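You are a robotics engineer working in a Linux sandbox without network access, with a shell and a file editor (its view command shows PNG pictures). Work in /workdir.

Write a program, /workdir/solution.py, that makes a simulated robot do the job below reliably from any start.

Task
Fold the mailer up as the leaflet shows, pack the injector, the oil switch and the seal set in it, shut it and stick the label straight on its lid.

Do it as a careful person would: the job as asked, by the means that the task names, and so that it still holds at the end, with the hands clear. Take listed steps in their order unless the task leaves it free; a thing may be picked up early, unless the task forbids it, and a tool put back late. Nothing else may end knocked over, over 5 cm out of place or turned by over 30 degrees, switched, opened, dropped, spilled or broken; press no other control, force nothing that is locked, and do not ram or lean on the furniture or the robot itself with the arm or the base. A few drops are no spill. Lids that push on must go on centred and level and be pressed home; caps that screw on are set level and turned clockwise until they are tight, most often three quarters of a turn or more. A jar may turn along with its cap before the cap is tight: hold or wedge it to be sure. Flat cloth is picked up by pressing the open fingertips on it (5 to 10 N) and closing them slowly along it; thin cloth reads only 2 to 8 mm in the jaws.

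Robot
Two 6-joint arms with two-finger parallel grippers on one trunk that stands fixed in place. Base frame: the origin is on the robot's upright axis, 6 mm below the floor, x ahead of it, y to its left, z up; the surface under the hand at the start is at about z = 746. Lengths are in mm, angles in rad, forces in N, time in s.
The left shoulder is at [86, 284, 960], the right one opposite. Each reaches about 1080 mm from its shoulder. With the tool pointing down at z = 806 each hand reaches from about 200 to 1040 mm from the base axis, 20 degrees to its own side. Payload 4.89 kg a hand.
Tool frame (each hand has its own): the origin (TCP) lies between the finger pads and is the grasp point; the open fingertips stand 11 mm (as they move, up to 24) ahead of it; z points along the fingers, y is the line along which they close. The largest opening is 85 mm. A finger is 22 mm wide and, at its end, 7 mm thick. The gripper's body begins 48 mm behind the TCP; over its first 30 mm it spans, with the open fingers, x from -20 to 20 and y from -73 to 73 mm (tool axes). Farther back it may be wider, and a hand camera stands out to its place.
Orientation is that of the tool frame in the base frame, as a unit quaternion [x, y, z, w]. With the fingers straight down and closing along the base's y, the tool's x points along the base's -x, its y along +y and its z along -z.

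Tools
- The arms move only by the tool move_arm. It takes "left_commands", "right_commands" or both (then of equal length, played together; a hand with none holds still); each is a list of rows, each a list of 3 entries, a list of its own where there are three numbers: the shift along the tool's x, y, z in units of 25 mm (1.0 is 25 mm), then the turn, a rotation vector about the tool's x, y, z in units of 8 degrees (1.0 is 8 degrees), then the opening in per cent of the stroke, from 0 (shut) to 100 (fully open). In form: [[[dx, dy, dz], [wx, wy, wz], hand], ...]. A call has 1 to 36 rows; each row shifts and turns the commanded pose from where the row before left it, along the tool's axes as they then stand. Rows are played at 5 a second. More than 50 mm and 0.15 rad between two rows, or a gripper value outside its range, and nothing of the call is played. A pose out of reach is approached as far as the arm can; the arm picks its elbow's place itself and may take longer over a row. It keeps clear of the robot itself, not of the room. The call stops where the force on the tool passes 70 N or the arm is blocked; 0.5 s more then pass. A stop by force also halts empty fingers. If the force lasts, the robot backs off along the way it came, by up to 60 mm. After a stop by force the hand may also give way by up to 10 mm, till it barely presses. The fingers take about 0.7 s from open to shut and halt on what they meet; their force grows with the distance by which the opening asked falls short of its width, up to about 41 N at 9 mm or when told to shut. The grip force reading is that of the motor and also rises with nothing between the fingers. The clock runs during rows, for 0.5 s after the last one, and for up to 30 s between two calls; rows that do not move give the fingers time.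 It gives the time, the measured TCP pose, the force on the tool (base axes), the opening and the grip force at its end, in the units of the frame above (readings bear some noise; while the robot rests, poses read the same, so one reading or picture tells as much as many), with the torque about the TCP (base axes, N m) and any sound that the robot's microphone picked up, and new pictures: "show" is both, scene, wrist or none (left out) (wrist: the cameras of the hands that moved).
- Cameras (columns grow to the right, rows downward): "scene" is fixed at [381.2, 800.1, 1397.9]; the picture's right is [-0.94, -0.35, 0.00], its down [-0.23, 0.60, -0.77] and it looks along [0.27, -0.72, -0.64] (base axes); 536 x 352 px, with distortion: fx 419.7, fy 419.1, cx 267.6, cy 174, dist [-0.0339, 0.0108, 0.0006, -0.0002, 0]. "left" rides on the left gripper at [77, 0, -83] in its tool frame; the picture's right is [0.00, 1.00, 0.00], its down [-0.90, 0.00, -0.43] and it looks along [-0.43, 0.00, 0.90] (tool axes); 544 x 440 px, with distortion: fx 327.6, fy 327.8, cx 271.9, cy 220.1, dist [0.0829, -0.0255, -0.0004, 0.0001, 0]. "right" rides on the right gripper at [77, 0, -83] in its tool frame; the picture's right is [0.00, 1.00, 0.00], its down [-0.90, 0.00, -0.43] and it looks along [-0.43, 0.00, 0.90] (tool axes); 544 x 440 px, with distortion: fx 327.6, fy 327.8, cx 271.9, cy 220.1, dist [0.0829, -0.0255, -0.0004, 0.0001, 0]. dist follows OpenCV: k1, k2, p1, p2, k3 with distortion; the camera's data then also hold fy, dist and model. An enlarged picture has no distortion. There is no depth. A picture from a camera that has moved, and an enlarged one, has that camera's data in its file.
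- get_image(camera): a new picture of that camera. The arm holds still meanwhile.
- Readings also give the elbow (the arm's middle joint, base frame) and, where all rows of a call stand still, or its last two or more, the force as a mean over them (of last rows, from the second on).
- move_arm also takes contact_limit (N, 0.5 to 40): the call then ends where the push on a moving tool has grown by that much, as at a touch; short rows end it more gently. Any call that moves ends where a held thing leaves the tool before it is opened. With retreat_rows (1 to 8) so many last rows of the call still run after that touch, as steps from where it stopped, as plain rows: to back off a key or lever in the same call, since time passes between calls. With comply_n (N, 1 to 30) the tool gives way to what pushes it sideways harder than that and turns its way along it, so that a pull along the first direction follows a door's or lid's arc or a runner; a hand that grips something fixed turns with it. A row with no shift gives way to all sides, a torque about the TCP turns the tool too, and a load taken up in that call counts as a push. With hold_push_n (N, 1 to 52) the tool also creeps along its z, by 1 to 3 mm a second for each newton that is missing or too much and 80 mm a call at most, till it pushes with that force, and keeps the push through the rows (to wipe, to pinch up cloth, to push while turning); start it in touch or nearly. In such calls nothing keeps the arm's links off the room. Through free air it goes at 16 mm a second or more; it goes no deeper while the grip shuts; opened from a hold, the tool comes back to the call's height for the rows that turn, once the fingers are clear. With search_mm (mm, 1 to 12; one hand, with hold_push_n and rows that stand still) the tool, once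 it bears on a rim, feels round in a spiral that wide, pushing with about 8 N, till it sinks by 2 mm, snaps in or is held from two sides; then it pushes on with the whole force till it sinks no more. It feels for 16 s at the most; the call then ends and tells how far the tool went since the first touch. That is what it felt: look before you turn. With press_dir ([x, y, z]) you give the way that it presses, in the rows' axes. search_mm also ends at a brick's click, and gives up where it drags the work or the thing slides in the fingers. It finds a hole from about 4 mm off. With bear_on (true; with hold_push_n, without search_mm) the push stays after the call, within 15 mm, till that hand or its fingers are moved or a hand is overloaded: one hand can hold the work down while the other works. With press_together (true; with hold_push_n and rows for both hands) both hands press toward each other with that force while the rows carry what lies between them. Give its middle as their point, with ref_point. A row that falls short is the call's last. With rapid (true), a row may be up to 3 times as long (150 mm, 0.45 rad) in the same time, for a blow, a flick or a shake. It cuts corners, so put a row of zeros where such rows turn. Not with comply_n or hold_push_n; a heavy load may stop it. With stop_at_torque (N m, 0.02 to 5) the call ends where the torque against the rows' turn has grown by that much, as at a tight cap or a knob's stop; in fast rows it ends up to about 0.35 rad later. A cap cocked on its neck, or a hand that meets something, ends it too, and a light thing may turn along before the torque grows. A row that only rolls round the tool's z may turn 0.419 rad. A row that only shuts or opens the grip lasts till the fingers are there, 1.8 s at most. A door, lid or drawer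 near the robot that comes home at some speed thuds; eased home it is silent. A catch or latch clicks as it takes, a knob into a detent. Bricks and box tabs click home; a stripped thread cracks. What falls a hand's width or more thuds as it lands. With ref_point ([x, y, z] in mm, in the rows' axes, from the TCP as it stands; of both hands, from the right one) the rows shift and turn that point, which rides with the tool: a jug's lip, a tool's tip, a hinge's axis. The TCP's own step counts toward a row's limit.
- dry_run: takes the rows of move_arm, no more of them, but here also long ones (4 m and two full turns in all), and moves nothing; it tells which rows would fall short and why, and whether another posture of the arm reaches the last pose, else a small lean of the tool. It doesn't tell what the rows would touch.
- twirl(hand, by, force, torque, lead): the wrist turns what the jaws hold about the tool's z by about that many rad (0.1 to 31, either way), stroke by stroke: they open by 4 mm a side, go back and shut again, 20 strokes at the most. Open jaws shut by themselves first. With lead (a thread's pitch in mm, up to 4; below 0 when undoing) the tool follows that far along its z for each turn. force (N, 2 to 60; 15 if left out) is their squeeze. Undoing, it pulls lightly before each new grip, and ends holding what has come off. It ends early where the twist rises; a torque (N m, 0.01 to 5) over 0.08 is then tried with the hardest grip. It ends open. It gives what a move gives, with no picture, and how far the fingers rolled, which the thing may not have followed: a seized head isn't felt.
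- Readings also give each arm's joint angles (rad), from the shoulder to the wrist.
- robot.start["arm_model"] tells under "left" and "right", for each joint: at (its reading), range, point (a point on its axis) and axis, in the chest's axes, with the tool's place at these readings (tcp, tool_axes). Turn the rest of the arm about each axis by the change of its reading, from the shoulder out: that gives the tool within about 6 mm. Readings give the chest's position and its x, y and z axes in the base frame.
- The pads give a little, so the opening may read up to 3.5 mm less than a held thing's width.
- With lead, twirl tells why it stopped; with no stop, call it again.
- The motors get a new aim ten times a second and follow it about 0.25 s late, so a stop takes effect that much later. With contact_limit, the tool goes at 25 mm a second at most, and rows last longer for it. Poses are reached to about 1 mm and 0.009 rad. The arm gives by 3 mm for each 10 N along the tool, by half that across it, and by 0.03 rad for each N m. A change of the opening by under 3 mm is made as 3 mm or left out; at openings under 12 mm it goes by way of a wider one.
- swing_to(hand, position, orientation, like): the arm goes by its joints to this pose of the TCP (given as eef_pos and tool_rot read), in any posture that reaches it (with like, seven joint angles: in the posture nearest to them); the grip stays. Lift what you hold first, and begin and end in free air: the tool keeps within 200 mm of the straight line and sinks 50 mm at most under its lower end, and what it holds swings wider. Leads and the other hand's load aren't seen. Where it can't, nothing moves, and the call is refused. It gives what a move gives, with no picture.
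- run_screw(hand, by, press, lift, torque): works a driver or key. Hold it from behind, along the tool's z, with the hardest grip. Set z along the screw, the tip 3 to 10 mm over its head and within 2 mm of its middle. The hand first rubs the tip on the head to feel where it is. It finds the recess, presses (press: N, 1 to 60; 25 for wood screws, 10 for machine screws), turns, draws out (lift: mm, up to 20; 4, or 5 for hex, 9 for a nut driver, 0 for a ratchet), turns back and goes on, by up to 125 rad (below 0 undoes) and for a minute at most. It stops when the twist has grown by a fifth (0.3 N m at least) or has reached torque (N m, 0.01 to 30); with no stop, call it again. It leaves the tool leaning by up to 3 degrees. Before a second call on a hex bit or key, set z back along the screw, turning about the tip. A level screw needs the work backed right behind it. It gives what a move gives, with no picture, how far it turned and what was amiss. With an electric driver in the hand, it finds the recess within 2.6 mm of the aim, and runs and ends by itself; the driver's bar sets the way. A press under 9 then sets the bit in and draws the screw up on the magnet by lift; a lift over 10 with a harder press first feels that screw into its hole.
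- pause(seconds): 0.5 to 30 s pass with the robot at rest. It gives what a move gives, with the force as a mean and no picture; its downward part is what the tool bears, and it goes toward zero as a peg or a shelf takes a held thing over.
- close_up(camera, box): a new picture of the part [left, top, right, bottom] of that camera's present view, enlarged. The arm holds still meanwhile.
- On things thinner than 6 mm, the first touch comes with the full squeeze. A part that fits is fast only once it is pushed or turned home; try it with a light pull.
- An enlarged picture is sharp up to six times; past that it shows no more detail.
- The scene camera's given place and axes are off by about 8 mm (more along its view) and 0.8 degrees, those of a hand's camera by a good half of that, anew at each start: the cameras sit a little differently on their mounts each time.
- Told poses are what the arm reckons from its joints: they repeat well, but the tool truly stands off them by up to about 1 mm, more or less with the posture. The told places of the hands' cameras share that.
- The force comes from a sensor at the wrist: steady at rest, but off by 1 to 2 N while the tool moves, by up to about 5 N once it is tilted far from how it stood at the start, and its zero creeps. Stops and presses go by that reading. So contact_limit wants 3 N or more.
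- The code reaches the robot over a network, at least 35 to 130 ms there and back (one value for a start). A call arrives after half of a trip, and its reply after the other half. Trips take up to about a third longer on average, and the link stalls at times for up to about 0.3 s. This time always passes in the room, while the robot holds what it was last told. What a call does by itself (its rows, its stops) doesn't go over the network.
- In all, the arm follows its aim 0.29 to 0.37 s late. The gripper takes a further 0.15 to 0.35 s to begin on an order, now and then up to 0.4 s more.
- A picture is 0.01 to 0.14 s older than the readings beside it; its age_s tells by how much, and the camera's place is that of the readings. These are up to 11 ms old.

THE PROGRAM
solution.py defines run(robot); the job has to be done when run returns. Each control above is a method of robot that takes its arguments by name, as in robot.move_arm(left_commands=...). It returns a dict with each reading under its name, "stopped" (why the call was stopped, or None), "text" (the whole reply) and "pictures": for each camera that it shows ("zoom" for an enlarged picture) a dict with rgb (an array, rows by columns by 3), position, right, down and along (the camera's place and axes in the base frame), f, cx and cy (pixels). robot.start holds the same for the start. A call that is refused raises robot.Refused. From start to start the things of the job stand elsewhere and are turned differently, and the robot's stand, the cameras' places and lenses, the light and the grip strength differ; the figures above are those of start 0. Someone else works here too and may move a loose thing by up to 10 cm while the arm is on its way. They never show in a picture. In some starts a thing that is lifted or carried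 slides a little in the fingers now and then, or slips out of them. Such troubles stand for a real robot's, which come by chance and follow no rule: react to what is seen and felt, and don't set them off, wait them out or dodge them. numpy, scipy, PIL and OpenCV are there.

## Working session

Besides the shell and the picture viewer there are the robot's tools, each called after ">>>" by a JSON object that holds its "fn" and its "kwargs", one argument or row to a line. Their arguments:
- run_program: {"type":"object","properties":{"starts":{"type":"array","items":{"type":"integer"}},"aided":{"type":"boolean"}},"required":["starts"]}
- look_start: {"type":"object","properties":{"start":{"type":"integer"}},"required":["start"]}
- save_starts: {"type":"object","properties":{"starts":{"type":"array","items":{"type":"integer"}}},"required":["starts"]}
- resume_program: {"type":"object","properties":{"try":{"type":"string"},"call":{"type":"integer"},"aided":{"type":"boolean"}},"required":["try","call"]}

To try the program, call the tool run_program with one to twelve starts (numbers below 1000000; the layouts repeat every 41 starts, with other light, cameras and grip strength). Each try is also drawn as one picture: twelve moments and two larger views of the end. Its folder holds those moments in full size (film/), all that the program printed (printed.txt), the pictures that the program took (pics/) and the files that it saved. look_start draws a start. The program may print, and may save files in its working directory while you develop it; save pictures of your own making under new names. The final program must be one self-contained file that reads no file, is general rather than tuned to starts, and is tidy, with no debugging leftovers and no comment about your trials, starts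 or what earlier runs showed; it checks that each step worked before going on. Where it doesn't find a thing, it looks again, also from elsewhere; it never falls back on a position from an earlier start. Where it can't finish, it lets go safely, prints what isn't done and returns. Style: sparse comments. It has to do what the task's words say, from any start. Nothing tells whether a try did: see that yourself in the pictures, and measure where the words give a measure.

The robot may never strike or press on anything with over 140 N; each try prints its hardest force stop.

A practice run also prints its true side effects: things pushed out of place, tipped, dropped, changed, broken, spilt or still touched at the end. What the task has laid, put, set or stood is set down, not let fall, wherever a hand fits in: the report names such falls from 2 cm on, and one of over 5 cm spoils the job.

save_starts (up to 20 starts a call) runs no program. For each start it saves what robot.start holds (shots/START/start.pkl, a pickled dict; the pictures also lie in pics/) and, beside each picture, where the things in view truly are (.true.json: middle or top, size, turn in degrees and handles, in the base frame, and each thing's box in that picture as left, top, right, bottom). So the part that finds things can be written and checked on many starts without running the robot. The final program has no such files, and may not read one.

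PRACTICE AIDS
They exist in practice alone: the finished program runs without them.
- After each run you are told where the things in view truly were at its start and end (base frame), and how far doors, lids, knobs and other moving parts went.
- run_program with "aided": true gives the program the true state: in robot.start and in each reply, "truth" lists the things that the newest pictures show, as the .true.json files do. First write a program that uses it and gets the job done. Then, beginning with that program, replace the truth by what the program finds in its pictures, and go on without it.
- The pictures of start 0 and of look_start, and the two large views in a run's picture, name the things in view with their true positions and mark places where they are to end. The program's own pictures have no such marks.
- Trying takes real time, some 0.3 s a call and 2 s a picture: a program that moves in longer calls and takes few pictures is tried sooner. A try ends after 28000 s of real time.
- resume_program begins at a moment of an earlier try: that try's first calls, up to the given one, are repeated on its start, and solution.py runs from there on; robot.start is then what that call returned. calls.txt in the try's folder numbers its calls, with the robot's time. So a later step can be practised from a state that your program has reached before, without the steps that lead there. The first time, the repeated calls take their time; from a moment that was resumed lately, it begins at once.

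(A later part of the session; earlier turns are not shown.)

View /tmp/a.png

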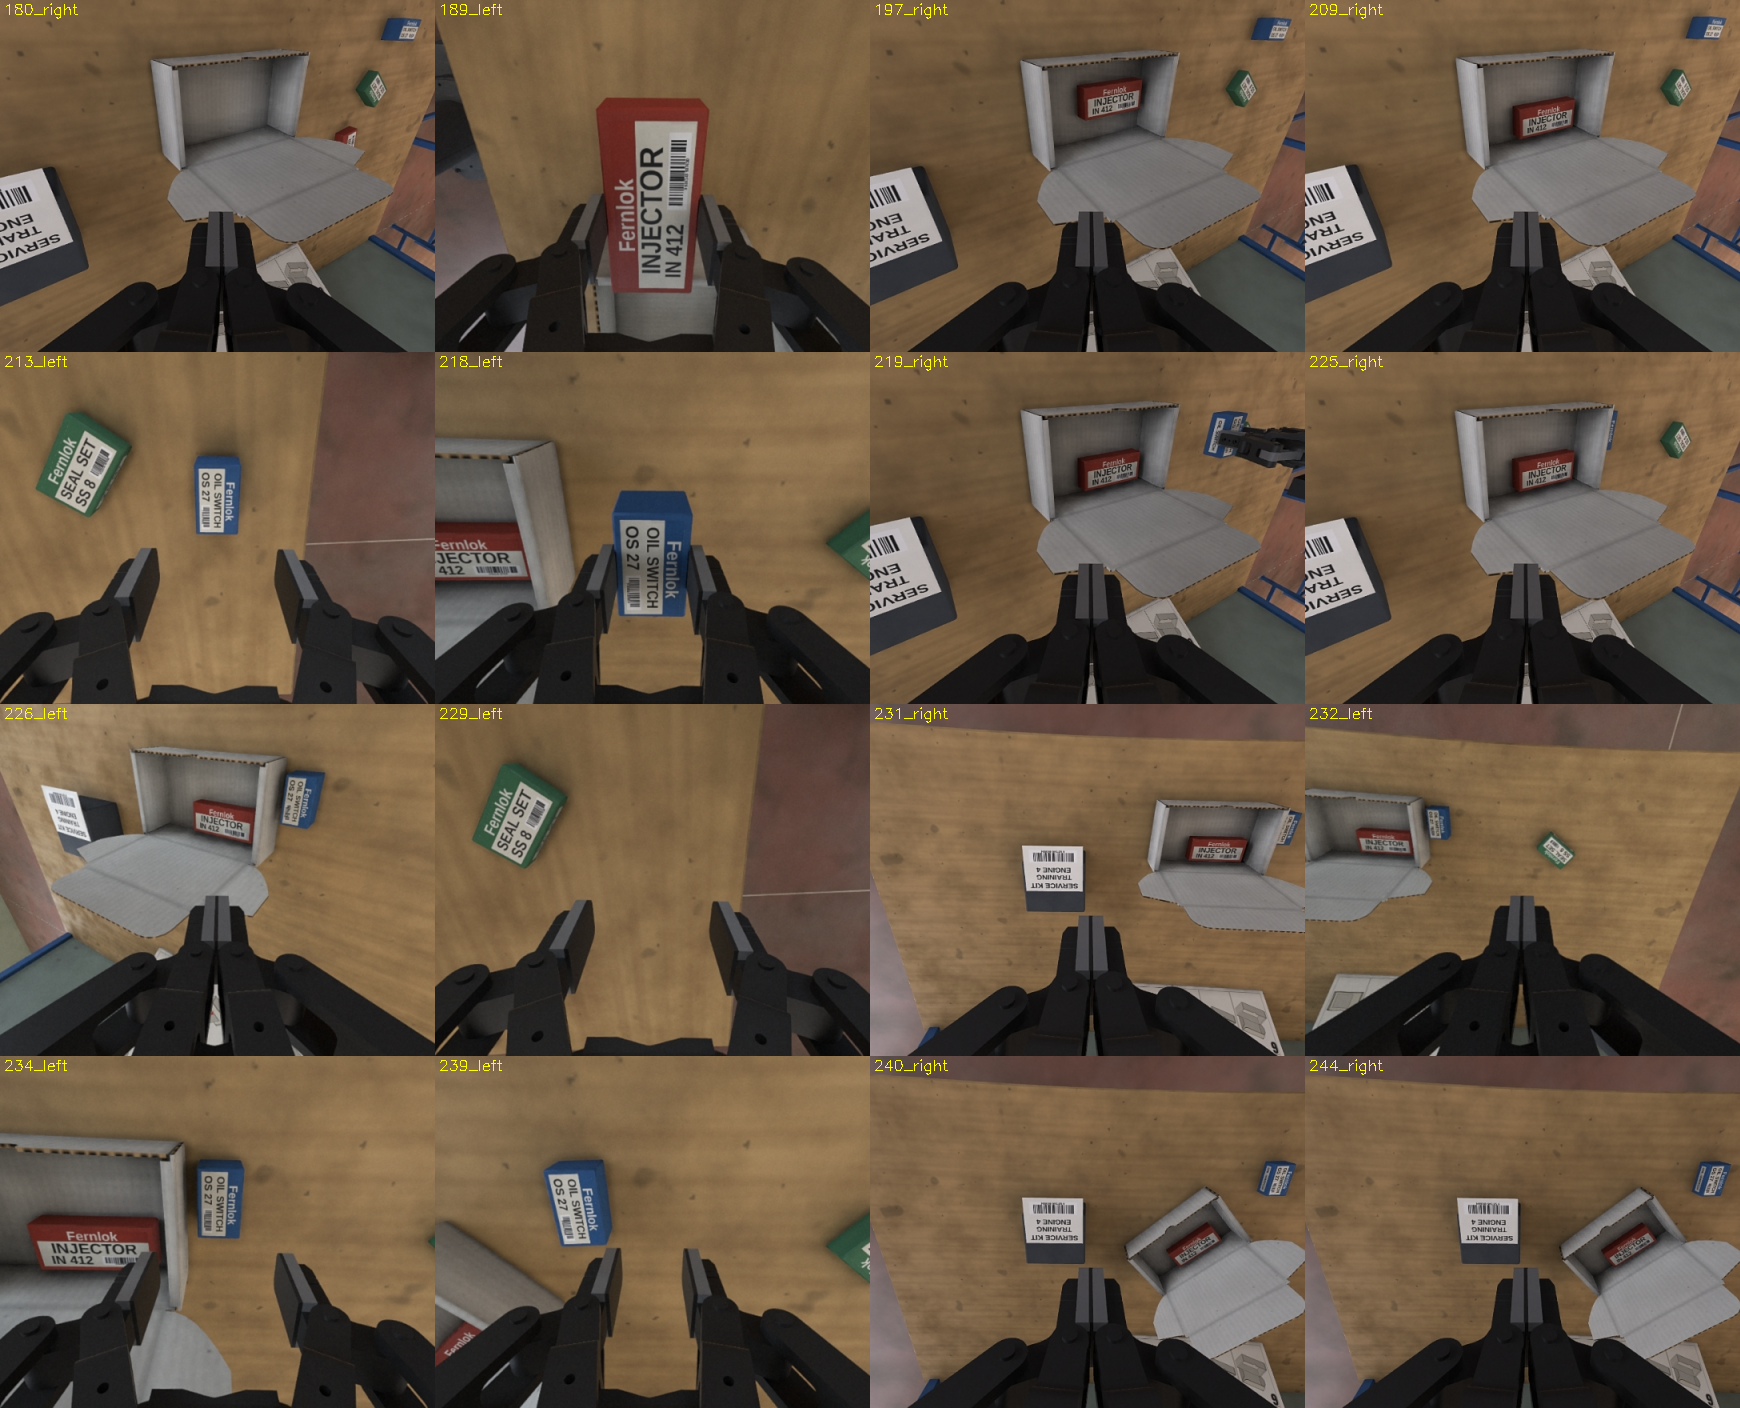

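```bash
cd /workdir
ls -d runs/04[7-9]* runs/05* | wc -l; grep -l "left the tool" runs/*/log.txt | tr '\n' ' '; echo; grep -h -B1 "left the tool" runs/0[3-5]*/log.txt | cut -c1-260 | head -70
```

```text
68
runs/013_start0/log.txt runs/014_start0/log.txt runs/019_start0/log.txt runs/027_start0/log.txt runs/028_start18/log.txt runs/029_start16/log.txt runs/029_start2/log.txt runs/033_start21/log.txt runs/034_start21/log.txt runs/036_start2/log.txt runs/037_start0/log.txt runs/037_start16/log.txt runs/041_start0/log.txt runs/047_start1/log.txt runs/047_start21/log.txt runs/047_start9/log.txt runs/050_start13/log.txt runs/050_start16/log.txt runs/050_start2/log.txt runs/051_start11/log.txt runs/051_start12/log.txt runs/051_start3/log.txt runs/051_start4/log.txt runs/051_start7/log.txt runs/051_start8/log.txt runs/052_start47/log.txt runs/052_start56/log.txt runs/052_start58/log.txt runs/052_start59/log.txt runs/052_start60/log.txt runs/052_start61/log.txt runs/052_start63/log.txt runs/052_start64/log.txt runs/052_start65/log.txt runs/052_start66/log.txt runs/055_start107/log.txt runs/055_start41/log.txt runs/055_start42/log.txt runs/055_start50/log.txt runs/055_start56/log.txt runs/055_start61/log.txt runs/055_start62/log.txt runs/055_start88/log.txt runs/055_start97/log.txt runs/055_start99/log.txt 
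SEE flap 85 F3 err -0.3,2.6,0.4 -0.8d t0 | Linner=12 Ltop=70 Rinner=97 Rtop=84
t=357.0 | l -89,30,29 e 0,0,0 F 1,0,2 g 32.8 stopped in row 6 (left hand): the held thing left the tool; the commanded pose is now the measured one
--
grip 45.2 14.0
t=388.8 | l -287,147,53 e 0,0,0 F 0,1,0 g 41.2 stopped in row 5 (left hand): the held thing left the tool; the commanded pose is now the measured one
--
grip 35.6 12.6
t=49.4 | l 75,-348,58 e 0,0,0 F 0,0,0 g 31.3 stopped in row 7 (left hand): the held thing left the tool; the commanded pose is now the measured one
--
SEE closed 8.9 err 0.6,2.3,1.8 1.2d t1 | Lbe=-9 Rinner=117 Rtop=59 back=82 front=82
t=206.7 | r 100,32,27 e 0,0,0 F 0,1,0 g 10.3 stopped in row 3 (right hand): the held thing left the tool; the commanded pose is now the measured one
--
SEE flap 10 F0 err 0.2,1.8,0.8 -0.2d t0 | Linner=8 Ltop=16
t=292.5 | l -89,33,35 e 0,0,0 F 1,1,5 g 34.0 stopped in row 14 (left hand): the held thing left the tool; the commanded pose is now the measured one
--
SEE flap 10 F0 err 0.4,0.6,0.5 -0.3d t0 | Lbe=-4 Lfe=-12 Rinner=6 Rtop=7 back=79 front=81
t=235.6 | r 88,32,31 e 0,0,0 F 1,-1,1 g 34.4 stopped in row 14 (right hand): the held thing left the tool; the commanded pose is now the measured one
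--
LAB al 90 tip [ -2.8 -16.2  29.9] 0,1,15 y-0 t0 z-1,31 feed -0,37,-38 F [ 0.2 -0.  -6.1] 0.5
t=617.0 | r 300,39,107 e 0,0,0 F 0,0,-1 g 0.0 stopped in row 2 (right hand): the held thing left the tool; the commanded pose is now the measured one
--
t=224.6 | r 101,32,14 e 1,0,22 F 6,-1,51 g 9.2 heard: click, click
t=225.7 | r 101,32,14 e 0,0,0 F 0,1,0 g 10.0 stopped in row 1 (right hand): the held thing left the tool; the commanded pose is now the measured one
--
SEE lid 88 F [ 0. -4.  9.] err 0.3,-1.8,0.4 0.3d t0 | Rinner=103 Rtop=76 Rwing=94 lid=81 tuck=97
t=533.5 | r -2,-29,108 e 0,0,0 F 0,1,0 g 61.2 | l 6,90,47 e 0,0,0 F 0,1,0 g 0.0 stopped in row 2 (right hand): the held thing left the tool; the commanded pose is now the measured one
--
SEE flap 10 F0 err 1.1,-0.3,1.2 0.4d t0 | Lbe=-5 Lfe=-15 Rinner=6 Rtop=7 back=78 front=81
t=198.5 | r 89,33,33 e 0,0,0 F 0,1,1 g 35.1 stopped in row 14 (right hand): the held thing left the tool; the commanded pose is now the measured one
--
SEE flap 10 F0 err 0.1,-0.3,1.2 0.0d t0 | Linner=6 Ltop=7 Rinner=98 Rtop=82
t=275.4 | l -88,32,27 e 0,0,0 F 1,1,2 g 33.9 stopped in row 14 (left hand): the held thing left the tool; the commanded pose is now the measured one
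--
SEE lid 88 F [-3. -2.  7.] err -0.4,0.4,1.2 0.2d t0 | Rinner=102 Rtop=77 lid=81 tuck=97
t=519.5 | r 0,-28,110 e 0,0,0 F -1,1,0 g 62.1 | l 6,93,47 e 0,0,0 F 0,1,0 g 0.0 stopped in row 2 (right hand): the held thing left the tool; the commanded pose is now the measured one
--
SEE flap up err 0.6,0.2,0.4 -0.4d t0 | Linner=5 Ltop=6
t=339.0 | l -89,32,29 e 0,0,0 F 1,0,1 g 32.6 stopped in row 16 (left hand): the held thing left the tool; the commanded pose is now the measured one
--
SEE lid 88 F [-1. -3.  8.] err -0.3,-0.1,0.4 0.4d t0 | Ltop=94 lid=80 tuck=98
t=596.1 | r -1,-28,109 e 0,0,0 F -1,-1,0 g 61.2 | l 5,93,46 e 0,0,0 F 0,1,2 g 0.0 stopped in row 2 (right hand): the held thing left the tool; the commanded pose is now the measured one
--
SEE lid 88 F [-1. -0.  9.] err -0.0,1.0,0.4 0.6d t0 | Ltop=94 lid=81 tuck=97
t=602.2 | r 0,-28,109 e 0,0,0 F 0,1,0 g 61.2 | l 6,93,46 e 0,0,0 F 0,-1,-1 g 0.0 stopped in row 2 (right hand): the held thing left the tool; the commanded pose is now the measured one
--
SEE flap up err 0.8,1.3,-0.1 -0.3d t0 | Lbe=-8 Rinner=5 Rtop=6 back=80 front=81
t=235.2 | r 89,33,31 e 0,0,0 F 3,-1,0 g 32.9 stopped in row 16 (right hand): the held thing left the tool; the commanded pose is now the measured one
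--
grip 35.2 16.2
t=440.4 | l -208,-18,82 e 0,0,0 F -1,0,1 g 31.2 stopped in row 12 (left hand): the held thing left the tool; the commanded pose is now the measured one
--
SEE flap up err 0.0,0.7,0.8 -0.1d t0 | Lbe=-8 Rinner=5 Rtop=6 back=81 front=80
t=241.5 | r 89,32,30 e 0,0,0 F 1,-3,4 g 34.0 stopped in row 16 (right hand): the held thing left the tool; the commanded pose is now the measured one
--
SEE flap up err 1.2,1.0,0.8 -0.0d t0 | Linner=5 Ltop=6
t=330.8 | l -88,32,27 e 0,0,0 F 1,-1,-1 g 33.7 stopped in row 16 (left hand): the held thing left the tool; the commanded pose is now the measured one
--
SEE lid 88 F [ 1. -2.  5.] err 0.1,-0.2,0.8 0.6d t0 | Ltop=94 lid=84 tuck=95
t=575.2 | r 0,-28,109 e 0,0,0 F 1,0,-1 g 60.1 | l 5,92,46 e 0,0,0 F 1,2,1 g 0.0 stopped in row 2 (right hand): the held thing left the tool; the commanded pose is now the measured one
--
t=239.1 | r 100,32,14 e 0,0,19 F 5,-4,44 g 9.7
t=240.6 | r 100,32,13 e 0,0,0 F 1,-1,2 g 9.7 heard: click, click stopped in row 2 (right hand): the held thing left the tool; the commanded pose is now the measured one
--
SEE flap up err 0.7,1.1,0.5 -0.6d t0 | Linner=5 Ltop=6
t=317.1 | l -88,31,28 e 0,0,0 F 1,-1,1 g 34.7 stopped in row 16 (left hand): the held thing left the tool; the commanded pose is now the measured one
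--
SEE lid 88 F [ 0. -4.  7.] err -0.4,-0.1,0.5 0.0d t0 | Ltop=94 Rwing=94 lid=84 tuck=95
t=558.7 | r 0,-28,109 e 0,0,0 F -1,0,-1 g 60.7 | l 5,93,47 e 0,0,0 F -1,1,0 g 0.0 stopped in row 2 (right hand): the held thing left the tool; the commanded pose is now the measured one
--
SEE flap up err 2.1,1.2,0.7 -0.3d t0 | Linner=5 Ltop=6
```

```bash
cd /workdir && cat dev/see.py
```

```text
LENS = vec(77, 0, -83)


def viewpoint(frame, target, distance, R, gap=0.0):
    """The pose from which the hand's camera sees a point past its own fingers."""
    tcp = np.asarray(target, float) - R @ (distance * vec(-sind(10), 0, cosd(10)) + LENS)
    return frame.pose(tcp + R[:, 2] * tip_length(gap), R, gap)


def hand_capsules(pose, whole):
    half = pose.gap / 2
    parts = [((0, 0, -85), (0, 0, -260), 45)]
    for s in (1, -1):
        parts += [((0, s * (half + 6), -5), (0, s * (half + 8), -50), 16),
                  ((0, s * (half + 18), -58), (0, s * 52, -100), 24)]
    if whole:
        parts += [((82, 0, -130), (-45, 0, -130), 34), ((0, 0, -265), (0, 0, -300), 120)]
    return [(pose.tip + pose.R @ vec(*a), pose.tip + pose.R @ vec(*b), r) for a, b, r in parts]


class View:
    """A picture of a hand's camera; mounts holds how the cameras truly sit."""

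    def __init__(self, hand, picture, mounts, poses):
        self.hand, self.mounts, self.rgb = hand, mounts, np.asarray(picture['rgb'])
        self.raw = dict(picture)  # DEBUG
        self.place = vec(*picture['position'])
        self.axes = np.column_stack([picture[k] for k in ('right', 'down', 'along')])
        self.focal = vec(picture['f'], picture.get('fy', picture['f']))
        self.middle = vec(picture['cx'], picture['cy'])
        self.dist = picture.get('dist', np.zeros(5))
        self.smooth = cv2.GaussianBlur(self.rgb.astype('f4'), (0, 0), 0.7)
        self.blue = np.ascontiguousarray(self.smooth[..., 2])
        self.blockers = [c for h, p in poses.items() for c in hand_capsules(p, h != hand)]

    def camera(self, state=None):
        d = vec(*[(state or {}).get((self.hand, i), self.mounts.get((self.hand, i), 0.0)) for i in range(6)])
        return self.place + self.axes @ d[:3], self.axes @ cv2.Rodrigues(np.radians(d[3:]))[0]

    def project(self, P, state=None):
        eye, axes = self.camera(state)
        d = (P - eye) @ axes
        depth = np.maximum(d[..., 2], 1e-3)
        x, y, k = d[..., 0] / depth, d[..., 1] / depth, self.dist
        r2 = np.minimum(x * x + y * y, 1.6)
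        s = 1 + k[0] * r2 + k[1] * r2 * r2 + 2 * k[2] * np.clip(y, -2, 2) + 2 * k[3] * np.clip(x, -2, 2)
        return np.stack([x * s + k[3] * r2, y * s + k[2] * r2], -1) * self.focal + self.middle

    def shows(self, P):
        """Which points lie in the picture and are not behind a hand."""
        uv = self.project(P)
        ok = (uv > 4).all(-1) & (uv < vec(*self.blue.shape[::-1]) - 5).all(-1)
        eye = self.camera()[0]
        ray = P - eye
        length2 = (ray * ray).sum(-1)
        for a, b, r in self.blockers:
            for c in np.linspace(a, b, 2 + int(1.5 * np.linalg.norm(b - a) / r)) - eye:
                along = ray @ c
                t = np.clip(along / length2, 0, 1)
                ok &= c @ c - 2 * t * along + t * t * length2 > r * r
        return ok

    def sample(self, image, uv):
        uv = np.clip(uv, -10, 2000).astype('f4')
        return cv2.remap(image, uv[..., 0], uv[..., 1], cv2.INTER_LINEAR, borderMode=cv2.BORDER_REPLICATE)

    def steps(self, uv, normal, reach):
        """How sharply the picture turns from pale to dark along these normals, every half pixel."""
        at = np.arange(-int(2 * reach) - 2, int(2 * reach) + 3) / 2
        line = uv[:, None] + at[:, None] * normal[:, None]
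        across = normal[:, None, ::-1] * (1, -1)
        b = sum(self.sample(self.blue, line + k * across) for k in (-1.5, 0, 1.5)) / 3
        level = maximum_filter1d(b, 11, axis=1)[:, 2:-2]
        return at[2:-2], (b[:, :-4] - b[:, 4:]) / (level + 15)


class Sheet:
    """Hinged panels whose outlines are matched to pictures. A state holds x, y, z, yaw and the creases' angles."""

    def __init__(self, panels, thickness):
        self.panels, self.names, self.thickness = panels, list(panels), thickness
        self.raster = np.full((1400, 1400), 255, np.uint8)
        rows = []
        for i, (name, (parent, crease, way, outline)) in enumerate(panels.items()):
            corners = np.array(outline, float)
            cv2.fillPoly(self.raster, [np.round(corners * 2 + 700).astype(np.int32)], i)
            creases = [(c, w, o) for n, (p, c, w, o) in panels.items() if p and name in (n, p)]
            for a, b in zip(corners, np.roll(corners, -1, 0)):
                n = int(np.linalg.norm(b - a) / 5)
                for t in (np.arange(n) + 0.5) / max(n, 1):
                    p = a + t * (b - a)
                    cut = not any(abs((p - c) @ w) < 0.1 for c, w, _ in creases)
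                    rows.append((i, cut, *p, 0, *unit(b - a)[::-1] * (1, -1), 0))
        rows = np.array(rows)
        self.owner, self.cut, self.spot, self.out = rows[:, 0].astype(int), rows[:, 1] > 0, rows[:, 2:5], rows[:, 5:]

    def frames(self, s):
        R0 = turn('z', s['yaw']) @ turn('x', s.get('pitch', 0)) @ turn('y', s.get('roll', 0))
        R, t = zip(*[panel_frame(n, s, self.panels) for n in self.names])
        return R0 @ np.array(R), np.array(t) @ R0.T + (s['x'], s['y'], s['z'])

    def first_hit(self, frames, eye, P, skip):
        """Distance past each point at which its line of sight meets another panel."""
        length = np.linalg.norm(P - eye, axis=1)
        first = np.full(len(P), np.inf)
        for i, (R, t) in enumerate(zip(*frames)):
            e, ray = (eye - t) @ R, (P - eye) @ R
            k = (self.thickness * (e[2] > 0) - e[2]) / np.where(abs(ray[:, 2]) < 1e-6, 1e-6, ray[:, 2])
            cell = np.clip((e[:2] + k[:, None] * ray[:, :2]) * 2 + 700.5, 0, 1399).astype(int)
            hit = (self.raster[cell[:, 1], cell[:, 0]] == i) & (k > 0) & (skip != i)
            first = np.where(hit, np.minimum(first, (k - 1) * length), first)
        return first

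    def edges(self, s, view, only=None):
        """The outline points that this view should show: their numbers, flat places, pixels and normals."""
        frames = R, t = self.frames(s)
        eye = view.camera(s)[0]
        n = np.flatnonzero(np.isin(self.owner, [self.names.index(k) for k in only or self.names]))
        R, t, spot = R[self.owner[n]], t[self.owner[n]], self.spot[n].copy()
        spot[:, 2] = self.thickness * (((eye - t) * R[:, :, 2]).sum(1) > 0)
        P, out = np.einsum('nij,nj->ni', R, spot) + t, np.einsum('nij,nj->ni', R, self.out[n])
        uv = view.project(P, s)
        along = view.project(P + np.cross(R[:, :, 2], out), s) - uv
        normal = along[:, ::-1] * (1, -1) / (np.linalg.norm(along, axis=1)[:, None] + 1e-9)
        spread = ((view.project(P + out, s) - uv) * normal).sum(1)
        normal *= np.sign(spread)[:, None]
        far_face = P + R[:, :, 2] * (self.thickness - 2 * spot[:, 2:])
        rim = ((view.project(far_face, s) - uv) * normal).sum(1)
        margin = out * (2 / np.maximum(abs(spread), 0.2))[:, None]
        ok = view.shows(P) & (abs(spread) > 0.2)
        ok &= self.first_hit(frames, eye, P - margin, self.owner[n]) > -3
        beyond = self.first_hit(frames, eye, P + margin, self.owner[n])
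        ok &= np.isinf(beyond) | (self.cut[n] & (rim > 1.2) & (beyond > -3))
        return n[ok], spot[ok], uv[ok], normal[ok]

    def support(self, s, views, only=None, reach=2.0):
        """For each outline point in sight, how clearly the pictures show an edge there, from 0 to 1."""
        found = [np.zeros(0)]
        for view in views:
            _, _, uv, normal = self.edges(s, view, only)
            if len(uv):
                found.append(np.clip((view.steps(uv, normal, reach)[1].max(1) - 0.06) / 0.1, 0, 1))
        return np.concatenate(found)

    def scan(self, s, views, key, values, only=None):
        scores = [(self.support({**s, key: v}, views, only) - 0.4).sum() for v in values]
        return {**s, key: float(values[int(np.argmax(np.convolve(scores, (1, 2, 1), 'same')))])}

    def fit(self, start, views, free, reaches=(8, 4, 2.5, 2), only=None):
        """Refine the free entries of a state; free gives how far off each may be."""
        keys, sigma = list(free), vec(*free.values())
        x = x0 = vec(*[start.get(k, 0.0) for k in keys])

        def state(values):
            return {**start, **dict(zip(keys, values))}

        def misses(values):
            s = state(values)
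            R, t = self.frames(s)
            return np.concatenate([((view.project(np.einsum('nij,nj->ni', R[own], spot) + t[own], s) - goal)
                                    * normal).sum(1) for view, own, spot, goal, normal in matches])

        for reach in reaches:
            matches = []
            for view in views:
                n, spot, uv, normal = self.edges(state(x), view, only)
                if len(n):
                    at, drop = view.steps(uv, normal, reach + 0.5)
                    best = (drop * np.exp(-0.5 * (at / reach) ** 2))[:, 1:-1].argmax(1) + 1
                    for _ in range(2):
                        a, b, c = [drop[np.arange(len(n)), best + k] for k in (-1, 0, 1)]
                        shift = at[best] + 0.25 * (a - c) / np.minimum(a - 2 * b + c, -1e-6)
                        best = np.clip(best + (c > b) - 1 * (a > b), 1, len(at) - 2)
                    ok = (b > 0.09) & (b >= np.maximum(a, c))
                    matches.append((view, self.owner[n][ok], spot[ok], (uv + shift[:, None] * normal)[ok], normal[ok]))
            if sum(len(m[1]) for m in matches) < 5:
                break
            miss = misses(x)
            J = np.column_stack([(misses(x + 0.02 * e) - miss) / 0.02 for e in np.eye(len(x))])
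            step = np.zeros(len(x))
            for scale in np.linspace(reach / 2, reach / 4, 6):
                weight = 0.3 / (1 + ((miss + J @ step) / scale) ** 2)
                step = -np.linalg.solve(J.T * weight @ J + np.diag(sigma ** -2),
                                        J.T * weight @ miss + (x - x0) / sigma ** 2)
            x = x + step
        self.matches = matches  # DEBUG
        return state(x)


MAILER = Sheet(PANELS, 3.0)
CELL = 4.0
GRID = np.dstack(np.meshgrid(np.arange(250, 1300, CELL), np.arange(-900, 900, CELL)))


def from_above(view, z):
    """The picture laid out on a level plane over GRID, and where it holds."""
    P = np.dstack([GRID, np.full(GRID.shape[:2], z)])
    return view.sample(view.smooth, view.project(P)) + 4, view.shows(P)


def wood_and_card(view, z):
    rgb, seen = from_above(view, z)
    warm, yellow = np.log(rgb[..., 0] / rgb[..., 2]), np.log(rgb[..., 1] / rgb[..., 2])
    middle = seen & (abs(GRID[..., 0] - 750) < 170) & (abs(GRID[..., 1]) < 600)
    if middle.sum() < 100:
        return np.zeros_like(seen), np.zeros_like(seen), seen
    sure = middle & (yellow > np.percentile(yellow[middle], 85) - 0.15)
    wood = (abs(yellow - np.median(yellow[sure])) < 0.2) & (abs(warm - np.median(warm[sure])) < 0.3)
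    card = (warm < np.median(warm[sure]) - 0.4) & (rgb[..., 2] > 1.3 * np.median(rgb[..., 2][sure]))
    return wood & seen, card & seen, seen


def spot_blank(views, z):
    """Rough place of the flat blank, by matching its shape at every turn."""
    evidence = np.clip(sum(card * 1.0 - wood for wood, card, _ in [wood_and_card(v, z) for v in views]), -1, 1)
    shape = cv2.resize((MAILER.raster < 255).astype('f4'), (175, 175), interpolation=cv2.INTER_AREA)
    shape = 2 * shape - cv2.dilate(shape, np.ones((11, 11)))
    best = []
    for yaw in range(-180, 180, 3):
        turned = cv2.warpAffine(shape, cv2.getRotationMatrix2D((87, 87), -yaw, 1), (175, 175))
        score = cv2.filter2D(evidence.astype('f4'), -1, turned, borderType=cv2.BORDER_CONSTANT)
        best.append((score.max(), *GRID.reshape(-1, 2)[score.argmax()], z, yaw))
    return dict(zip(('x', 'y', 'z', 'yaw'), max(best)[1:]))


def table_edge(views, z, near=None):
    """A frame on the table's front edge, with x along it to the right and y into the table."""
    along = np.arange(-500.0, 501, 8)
    if near is None:
        near, depth, turns = Frame((500, 0, z), -90), np.arange(-260.0, 261), np.arange(-14, 14.1, 0.2)
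    else:
        depth, turns = np.arange(-45.0, 46), np.arange(-2, 2.01, 0.05)
    P = near.o + along[:, None, None] * near.R[:, 0] + depth[None, :, None] * near.R[:, 1]
    rise = np.zeros(P.shape[:2], 'f4')
    for view in views:
        rgb = view.sample(view.smooth, view.project(P)) + 4
        yellow = cv2.GaussianBlur(np.log(rgb[..., 1] ** 2 / rgb[..., 2] / rgb[..., 0]), (9, 1), 1.5)
        rise += np.clip(np.gradient(yellow, axis=1), 0, 0.08) * view.shows(P)
    best = []
    for a in turns:
        cols = np.arange(len(depth)) + along[:, None] * np.tan(np.radians(a))
        score = np.sum([np.interp(c, np.arange(len(depth)), r, 0, 0) for c, r in zip(cols, rise)], axis=0)
        best.append((score.max(), depth[score.argmax()], a))
    score, shift, a = max(best)
    return Frame(near.point(0, shift, 0), near.yaw + a) if score > 0.8 else None


# name: (size, the colour channel that stands out, and by how much)
CARTONS = {'injector': ((105, 46, 22), 0, 0.5), 'seal set': ((70, 45, 22), 1, 0.11),
           'oil switch': ((60, 36, 32), 2, 0.17)}
COMPASS = np.array([(cosd(a), sind(a)) for a in range(0, 360, 10)])
CORNERS = np.array([(x, y, z) for z in (0, 1) for x, y in ((-0.5, -0.5), (0.5, -0.5), (0.5, 0.5), (-0.5, 0.5))])


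def carton_blobs(view, white, name, level):
    """Patches of a carton's colour: where they would lie at that level, their size in mm2 and their outline."""
    _, channel, margin = CARTONS[name]
    tone = np.log(view.smooth / white + 0.03)
    lead = tone[..., channel] - np.delete(tone, channel, axis=2).max(2)
    mask = ((lead > margin) & (tone.max(2) > -1.9)).astype(np.uint8)
    eye, axes = view.camera()
    join = 2 * int(6 * view.focal[0] / (eye[2] - level)) + 1
    count, labels = cv2.connectedComponents(cv2.dilate(mask, np.ones((join, join))))
    for k in np.argsort(-np.bincount(labels[mask > 0], minlength=count))[:8]:
        pixels = np.argwhere((labels == k) & (mask > 0))[:, ::-1]
        if len(pixels) > 30:
            hull = cv2.convexHull(pixels.astype('f4'))[:, 0]
            rays = np.c_[(hull - view.middle) / view.focal, np.ones(len(hull))] @ axes.T
            if (rays[:, 2] < -0.2).all():
                flat = (eye + rays * (level - eye[2]) / rays[:, 2:])[:, :2]
                yield (flat.max(0) + flat.min(0)) / 2, cv2.contourArea(flat.astype('f4')), hull


def find_carton(views, whites, name, floor, where, tolerance):
    """The frame under a carton's middle, with x along its length; where tells which places count."""
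    size = vec(*CARTONS[name][0])
    fits = []
    for view in views:
        for spot, area, hull in carton_blobs(view, whites[view.hand], name, floor + size[2] / 2):
            if not (0.35 < area / size[0] / size[1] < 3.2 and where(vec(*spot, floor))):
                continue
            scale = np.linalg.norm(view.camera()[0] - (*spot, floor)) / view.focal[0]

            def corners(q):
                return CORNERS * size @ turn('z', q[2]).T + (q[0], q[1], floor)

            def misses(q):
                outline = (view.project(corners(q)) @ COMPASS.T).max(0) + q[3]
                spare = (outline - (hull @ COMPASS.T).max(0)) * scale
                return np.append(np.where(spare > 0, 2 * np.log1p(abs(spare) / 2), spare), 3 * q[3])

            fit = min((least_squares(misses, (*spot, a, 0), loss='soft_l1', max_nfev=25) for a in (0, 45, 90, 135)),
                      key=lambda f: f.cost)
            hidden = 1 - view.shows(corners(fit.x)).mean()
            fits.append((np.sqrt(np.mean(fit.fun ** 2)) + 4 * hidden + 0.5 * scale, *fit.x[:3]))
    if fits and min(fits)[0] < tolerance:
        _, x, y, yaw = min(fits)
        note('tcarton', name, np.round(min(fits), 1))  # DEBUG
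        return Frame((x, y, floor), yaw)
    return None


LABEL = Sheet({'label': (None, (0, 0), (0, 1), both_halves([(55, -46), (55, 46)]))}, 0.0)
FEEDER_HEIGHT = 75.0


def spot_label(views, whites, z):
    """Rough place of the label: a pale oblong with the dark feeder behind it."""
    shape = np.zeros((2, 61, 61), 'f4')
    shape[0, 19:42, 17:44] = 1
    shape[1, 42:55, 15:46] = 1
    shape[0] = 2 * shape[0] - cv2.dilate(shape[0], np.ones((5, 5)))
    pale, dark = np.zeros((2, *GRID.shape[:2]), 'f4')
    for view in views:
        rgb, seen = from_above(view, z + FEEDER_HEIGHT)
        rgb = rgb / whites[view.hand]
        pale += seen * (cv2.morphologyEx(rgb[..., 2], cv2.MORPH_CLOSE, np.ones((5, 5))) > 0.7)
        dark += seen * ((rgb[..., 2] < 0.5) & (rgb[..., 2] > rgb[..., 1]) & (rgb[..., 2] < 1.8 * rgb[..., 0]))
    best = []
    for yaw in range(-180, 180, 3):
        warp = cv2.getRotationMatrix2D((30, 30), -yaw, 1)
        a, b = [cv2.filter2D(np.minimum(e, 1), -1, cv2.warpAffine(k, warp, (61, 61))) / k[k > 0].sum()
                for e, k in zip((pale, dark), shape)]
        score = a * np.maximum(b, 0)
        best.append((score.max(), *GRID.reshape(-1, 2)[score.argmax()], z + FEEDER_HEIGHT, yaw))
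    return dict(zip(('x', 'y', 'z', 'yaw'), max(best)[1:])) if max(best)[0] > 0.25 else None


def card_colour(views, s):
    """The colour that each hand's camera gives the flat blank."""
    P = np.mgrid[-80:81:10, -100:281:10, 3:4].reshape(3, -1).T @ turn('z', s['yaw']).T + (s['x'], s['y'], s['z'])
    return {h: np.median(np.vstack([v.sample(v.smooth, v.project(P)[None])[0][v.shows(P)]
                                    for v in views if v.hand == h]), axis=0) for h in ('left', 'right')}
```

```bash
cd /workdir && cat dev/dbg.py mk.py off.py stubs.py
```

```text
import pickle, time, traceback
LOG = open('log.txt', 'w', buffering=1)
def note(*a):
    print(*a, file=LOG)
def fake(g): return type(g.robot).__name__=='Fake'
def short(n):
    return (n if isinstance(n,str) else 'RL'[n[1]<0]+n[0]).replace('mailer ','').replace('right ','R').replace('left ','L').replace(' wall','').replace('wall ','').replace('lid wing','wing').replace(' flap','').replace('ack ear','e').replace('ront ear','e')
def log(g, hands):
    r = g.last
    extra = [l for l in r['text'].split('\n') if not l.startswith(('time_s', 'left_', 'right_', 'chest', 'left joints', 'right joints'))]
    s = 't=%.1f' % r['time_s']
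    M = g.M if getattr(g,'box',None) else Frame((0, 0, 0), 0)
    f = lambda a: ','.join('%.0f' % x for x in a)
    for h in [h for h in g.at if h in hands or np.linalg.norm(g.force(h))>45]:
        m = g.measured(h)
        s += ' | %s %s e %s F %s g %.1f' % (h[0], f(M.local(m.tip)), f((m.tip - g.at[h].tip) @ M.R), f(g.force(h) @ M.R), r[h + '_grip_width'])
    note(s.replace('-0,','0,').replace('-0 ','0 '), *[e[:110] for e in extra])
class Spy:
    def __init__(s, robot): s.r=robot; s.start=robot.start; s.Refused=robot.Refused; s.n=0; s.T={}; s.all={}
    def __getattr__(s, name):
        def call(**k):
            s.n+=1; r=getattr(s.r,name)(**k)
            if name=='move_arm': s.T={}
            if r.get('pictures'):
                s.T.update({t['name']:t for t in r.get('truth',[])}); s.all.update(s.T)
            return r
        return call
def versus(g,tag,keys=()):
    """Compare the belief with the truth of the newest pictures."""
    if fake(g): return
    T=g.robot.T; m=T.get('mailer'); A={short(n):t['now'] for n,t in T.items() if 'now' in t}
    s='SEE %s'%tag
    if m: s+=' err %.1f,%.1f,%.1f %.1fd t%d'%(*g.M.local(vec(*m['centre'])-UP*1.5),wrap(m['yaw']-g.M.yaw),m['tilt'])
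    s+=''.join(' %s=%.0f/%s'%(short(k),g.box[k],'%.0f'%A.pop(short(k)) if short(k) in A else '?') for k in keys)
    note(s,'|',' '.join('%s=%.0f'%kv for kv in sorted(A.items()) if abs(kv[1])>1.5 and abs(kv[1]-90)>3.5))
def tell(g,tag,*cams):
    if fake(g): return
    for c in cams: g.robot.get_image(camera=c)
    versus(g,tag)
def carton_note(g,name,f):
    if fake(g): return
    t=g.robot.T.get(name); fm=lambda o,y:'%.1f,%.1f,%.0f %.0fd'%(*g.M.local(o),wrap(y-g.M.yaw,180))
    if f or (t and in_box(g,t['centre'])): note('CART',name,fm(f.o,f.yaw) if f else None,'/',fm(t['centre'],t['yaw'])+' t%d'%t['tilt'] if t else '')
def lab(g,tag,L):
    if fake(g): return
    g.robot.get_image(camera='right')
    t=g.robot.T.get('label'); f=g.robot.T.get('label feeder'); s=lambda a:','.join('%.0f'%x for x in a)
    note('LAB',tag,t and '%s y%.0f t%d z%s'%(s(L.local(t['centre'])),wrap(t['yaw']-L.yaw),t['tilt'],s(vec(*t['foot_top_z'])-L.o[2])) or '',f and 'feed %s t%d'%(s(frame_of(g.label).local(f['centre'])),f['tilt']) or '','F',s(g.force('right')@L.R),g.width('right'))
def keep(g,views):
    if fake(g): return
    pickle.dump(dict(views=[(v.hand,v.raw) for v in views],poses={h:vars(g.measured(h)) for h in g.at},T=dict(g.robot.T),state=freeze(g)),open('v%03d.pkl'%g.robot.n,'wb'))
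def freeze(g):
    def f(x):
        if isinstance(x,Pose): return ('Pose',x.tip.tolist(),x.R.tolist(),x.gap)
        if isinstance(x,Frame): return ('Frame',x.o.tolist(),float(x.yaw))
        if isinstance(x,dict): return {k:f(v) for k,v in x.items()}
        if isinstance(x,np.ndarray): return ('array',x.tolist())
        return x.item() if isinstance(x,np.generic) else x
    return f({k:v for k,v in vars(g).items() if k not in('robot','last')})
def thaw(x):
    if isinstance(x,dict): return {k:thaw(v) for k,v in x.items()}
    if isinstance(x,tuple) and x[0]=='Pose': return Pose(x[1],np.array(x[2]),x[3])
    if isinstance(x,tuple) and x[0]=='Frame': return Frame(*x[1:])
    if isinstance(x,tuple) and x[0]=='array': return np.array(x[1])
    return x
def run(robot):
    g = Job(Spy(robot))
    names=[f.__name__ for _,f in STEPS]
    if RESUME: vars(g).update(thaw(RESUME[1])); g.robot.n=RESUME[0]
    try:
        for _,f in STEPS[names.index(FIRST):names.index(LAST)+1]:
            note('STAGE',f.__name__,g.robot.n,'t=%.0f'%g.last['time_s'])
            open('s_%s.txt'%f.__name__,'w').write(repr((g.robot.n,freeze(g))))
            f(g)
        note('DONE',g.robot.n,'t=%.0f'%g.last['time_s'])
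        open('s_next.txt','w').write(repr((g.robot.n,freeze(g))))
    except Halt as e:
        note('HALT', e); withdraw(g)
    except Exception:
        note('CRASH', traceback.format_exc())
    if g.box: tell(g,'end','scene','left','right')
"""mk.py FIRST LAST [run]  -> debug solution.py;  mk.py final -> the finished one"""
import sys,re,glob,os,py_compile
os.chdir('/workdir')
FILES=[f for f in 'lib geom see place fold pack shut label main'.split() if os.path.exists(f'dev/{f}.py')]
s=''.join(open(f'dev/{f}.py').read() for f in FILES)
a=sys.argv[1:]
if a[0]=='final':
    s=''.join(l for l in s.splitlines(True) if '# DEBUG' not in l)
else:
    r=None
    if len(a)>2:
        d=glob.glob('runs/'+a[2]+'*')[0];f=f'{d}/s_{a[0]}.txt'
        r=open(f if os.path.exists(f) else d+'/s_next.txt').read();print('resume',d[5:],'call',eval(r)[0])
    s+=open('dev/dbg.py').read()+(open('dev/exp.py').read() if os.path.exists('dev/exp.py') else '')+f'\nFIRST,LAST={a[0]!r},{a[1]!r}\nRESUME={r}\n'
open('solution.py','w').write(s);py_compile.compile('solution.py',doraise=True);os.system('date')
"""off.py FIRST LAST layouts... : kinematic check of the stages with perfect perception"""
import sys,os,pickle,model,numpy as np
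from multiprocessing import Pool
FILES=[f+'.py' for f in 'lib geom see place fold pack shut label main dbg exp'.split() if os.path.exists(f'/workdir/dev/{f}.py')]
L=pickle.load(open('/workdir/layouts.pkl','rb'))
L[90]={**L[16],'edge':(400,-97)};L[91]={**L[16],'edge':(400,-83)};L[92]={**L[21],'edge':(600,-97)}
L[93]={**L[2],'edge':(400,-97)}
def one(n):
    ns=model.load(*FILES);l=L[n];Frame=ns['Frame'];z=l['z']
    f=model.Fake(ns,pickle.load(open(f'/workdir/shots/{n if n<90 else 16}/start.pkl','rb')),verbose=False);g=f.rig=ns['Job'](f)
    exec(open('/workdir/stubs.py').read(),ns)
    g.box=dict(zip(('x','y','yaw'),l['mailer']),z=z);g.label=dict(zip(('x','y','yaw'),l['label']),z=z+75);g.edge=f.edge=Frame((l['edge'][0],0,z),l['edge'][1])
    g.cartons={k:Frame((*l[k][:2],z),l[k][2]) for k in ns['CARTONS']};ns['G']=g
    F=ns['feeder'](g);P=np.mgrid[-60:61:10,-59:60:9.8,5:76:10].reshape(3,-1).T;P=P[(abs(P[:,0])>55)|(abs(P[:,1])>55)|(P[:,2]>70)]
    f.extra={'feeder':P@F.R.T+F.o,'label':np.mgrid[-55:56:10,-82:-59:7,75:76].reshape(3,-1).T@F.R.T+F.o}
    names=[s.__name__ for _,s in ns['STEPS']];t0=0
    try:
        for i,(_,s) in enumerate(ns['STEPS'][:names.index(sys.argv[2])+1]):
            f.quiet=i<names.index(sys.argv[1])
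            s(g)
            if f.quiet:t0=f.t
    except ns['Halt'] as e: print(n,'HALT',e)
    return n,f.issues,f.t-t0
if __name__=='__main__':
    R=Pool(2).map(one,[int(a) for a in sys.argv[3:]] or list(L))
    model.summary([(n,type('F',(),{'issues':i})) for n,i,t in R],40);print('time',[round(t) for _,_,t in R])
def _look(self,paths=None,hands=None):
    if paths: self.move(paths,speed=200,rest=2)
    return [None]*len(hands or paths)
Job.look=_look
Sheet.fit=lambda s,start,views,free,*a,**k:{**{k:0.0 for k in free},**start}
Sheet.support=lambda s,*a,**k:np.ones(300)
def find_blank(g,z):
    o=overviews(g);next(o);next(o);return g.box,[]
def card_colour(*a): return None
def find_things(*a): return True
def table_edge(*a): return None
def find_carton(v,w,name,floor,where,*a): return G.cartons[name] if where(G.cartons[name].o) else None
def holds(*a,**k): return True
_survey=survey
def survey(g):
    z=g.box['z'];_survey(g);g.box['z']=z
STEPS[0]=('',survey)
Sheet.scan=lambda s,st,*a,**k:st

_put=put_in
def put_in(g,name):
    _put(g,name);g.cartons[name]=Frame(g.M.point(*STOWAGE[name][0],3),g.M.yaw+STOWAGE[name][1])
_pb=push_back
def push_back(g,f):
    _pb(g,f);g.cartons['injector']=Frame(g.M.point(-25,29,3),g.M.yaw)

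def flat_picture(*a): return None
def find_lettering(v,l,place,*a): return place
LABEL.support=lambda *a,**k:np.ones(300)*(k.get('reach')!=4)
_n=[0]
def lid_is_down(g,views):
    _n[0]+=1
    if _n[0]%4==1: g.box.update(lid=49,tuck=55); return False
    return True
_pl=press_lid
def press_lid(g): _pl(g); return True
```

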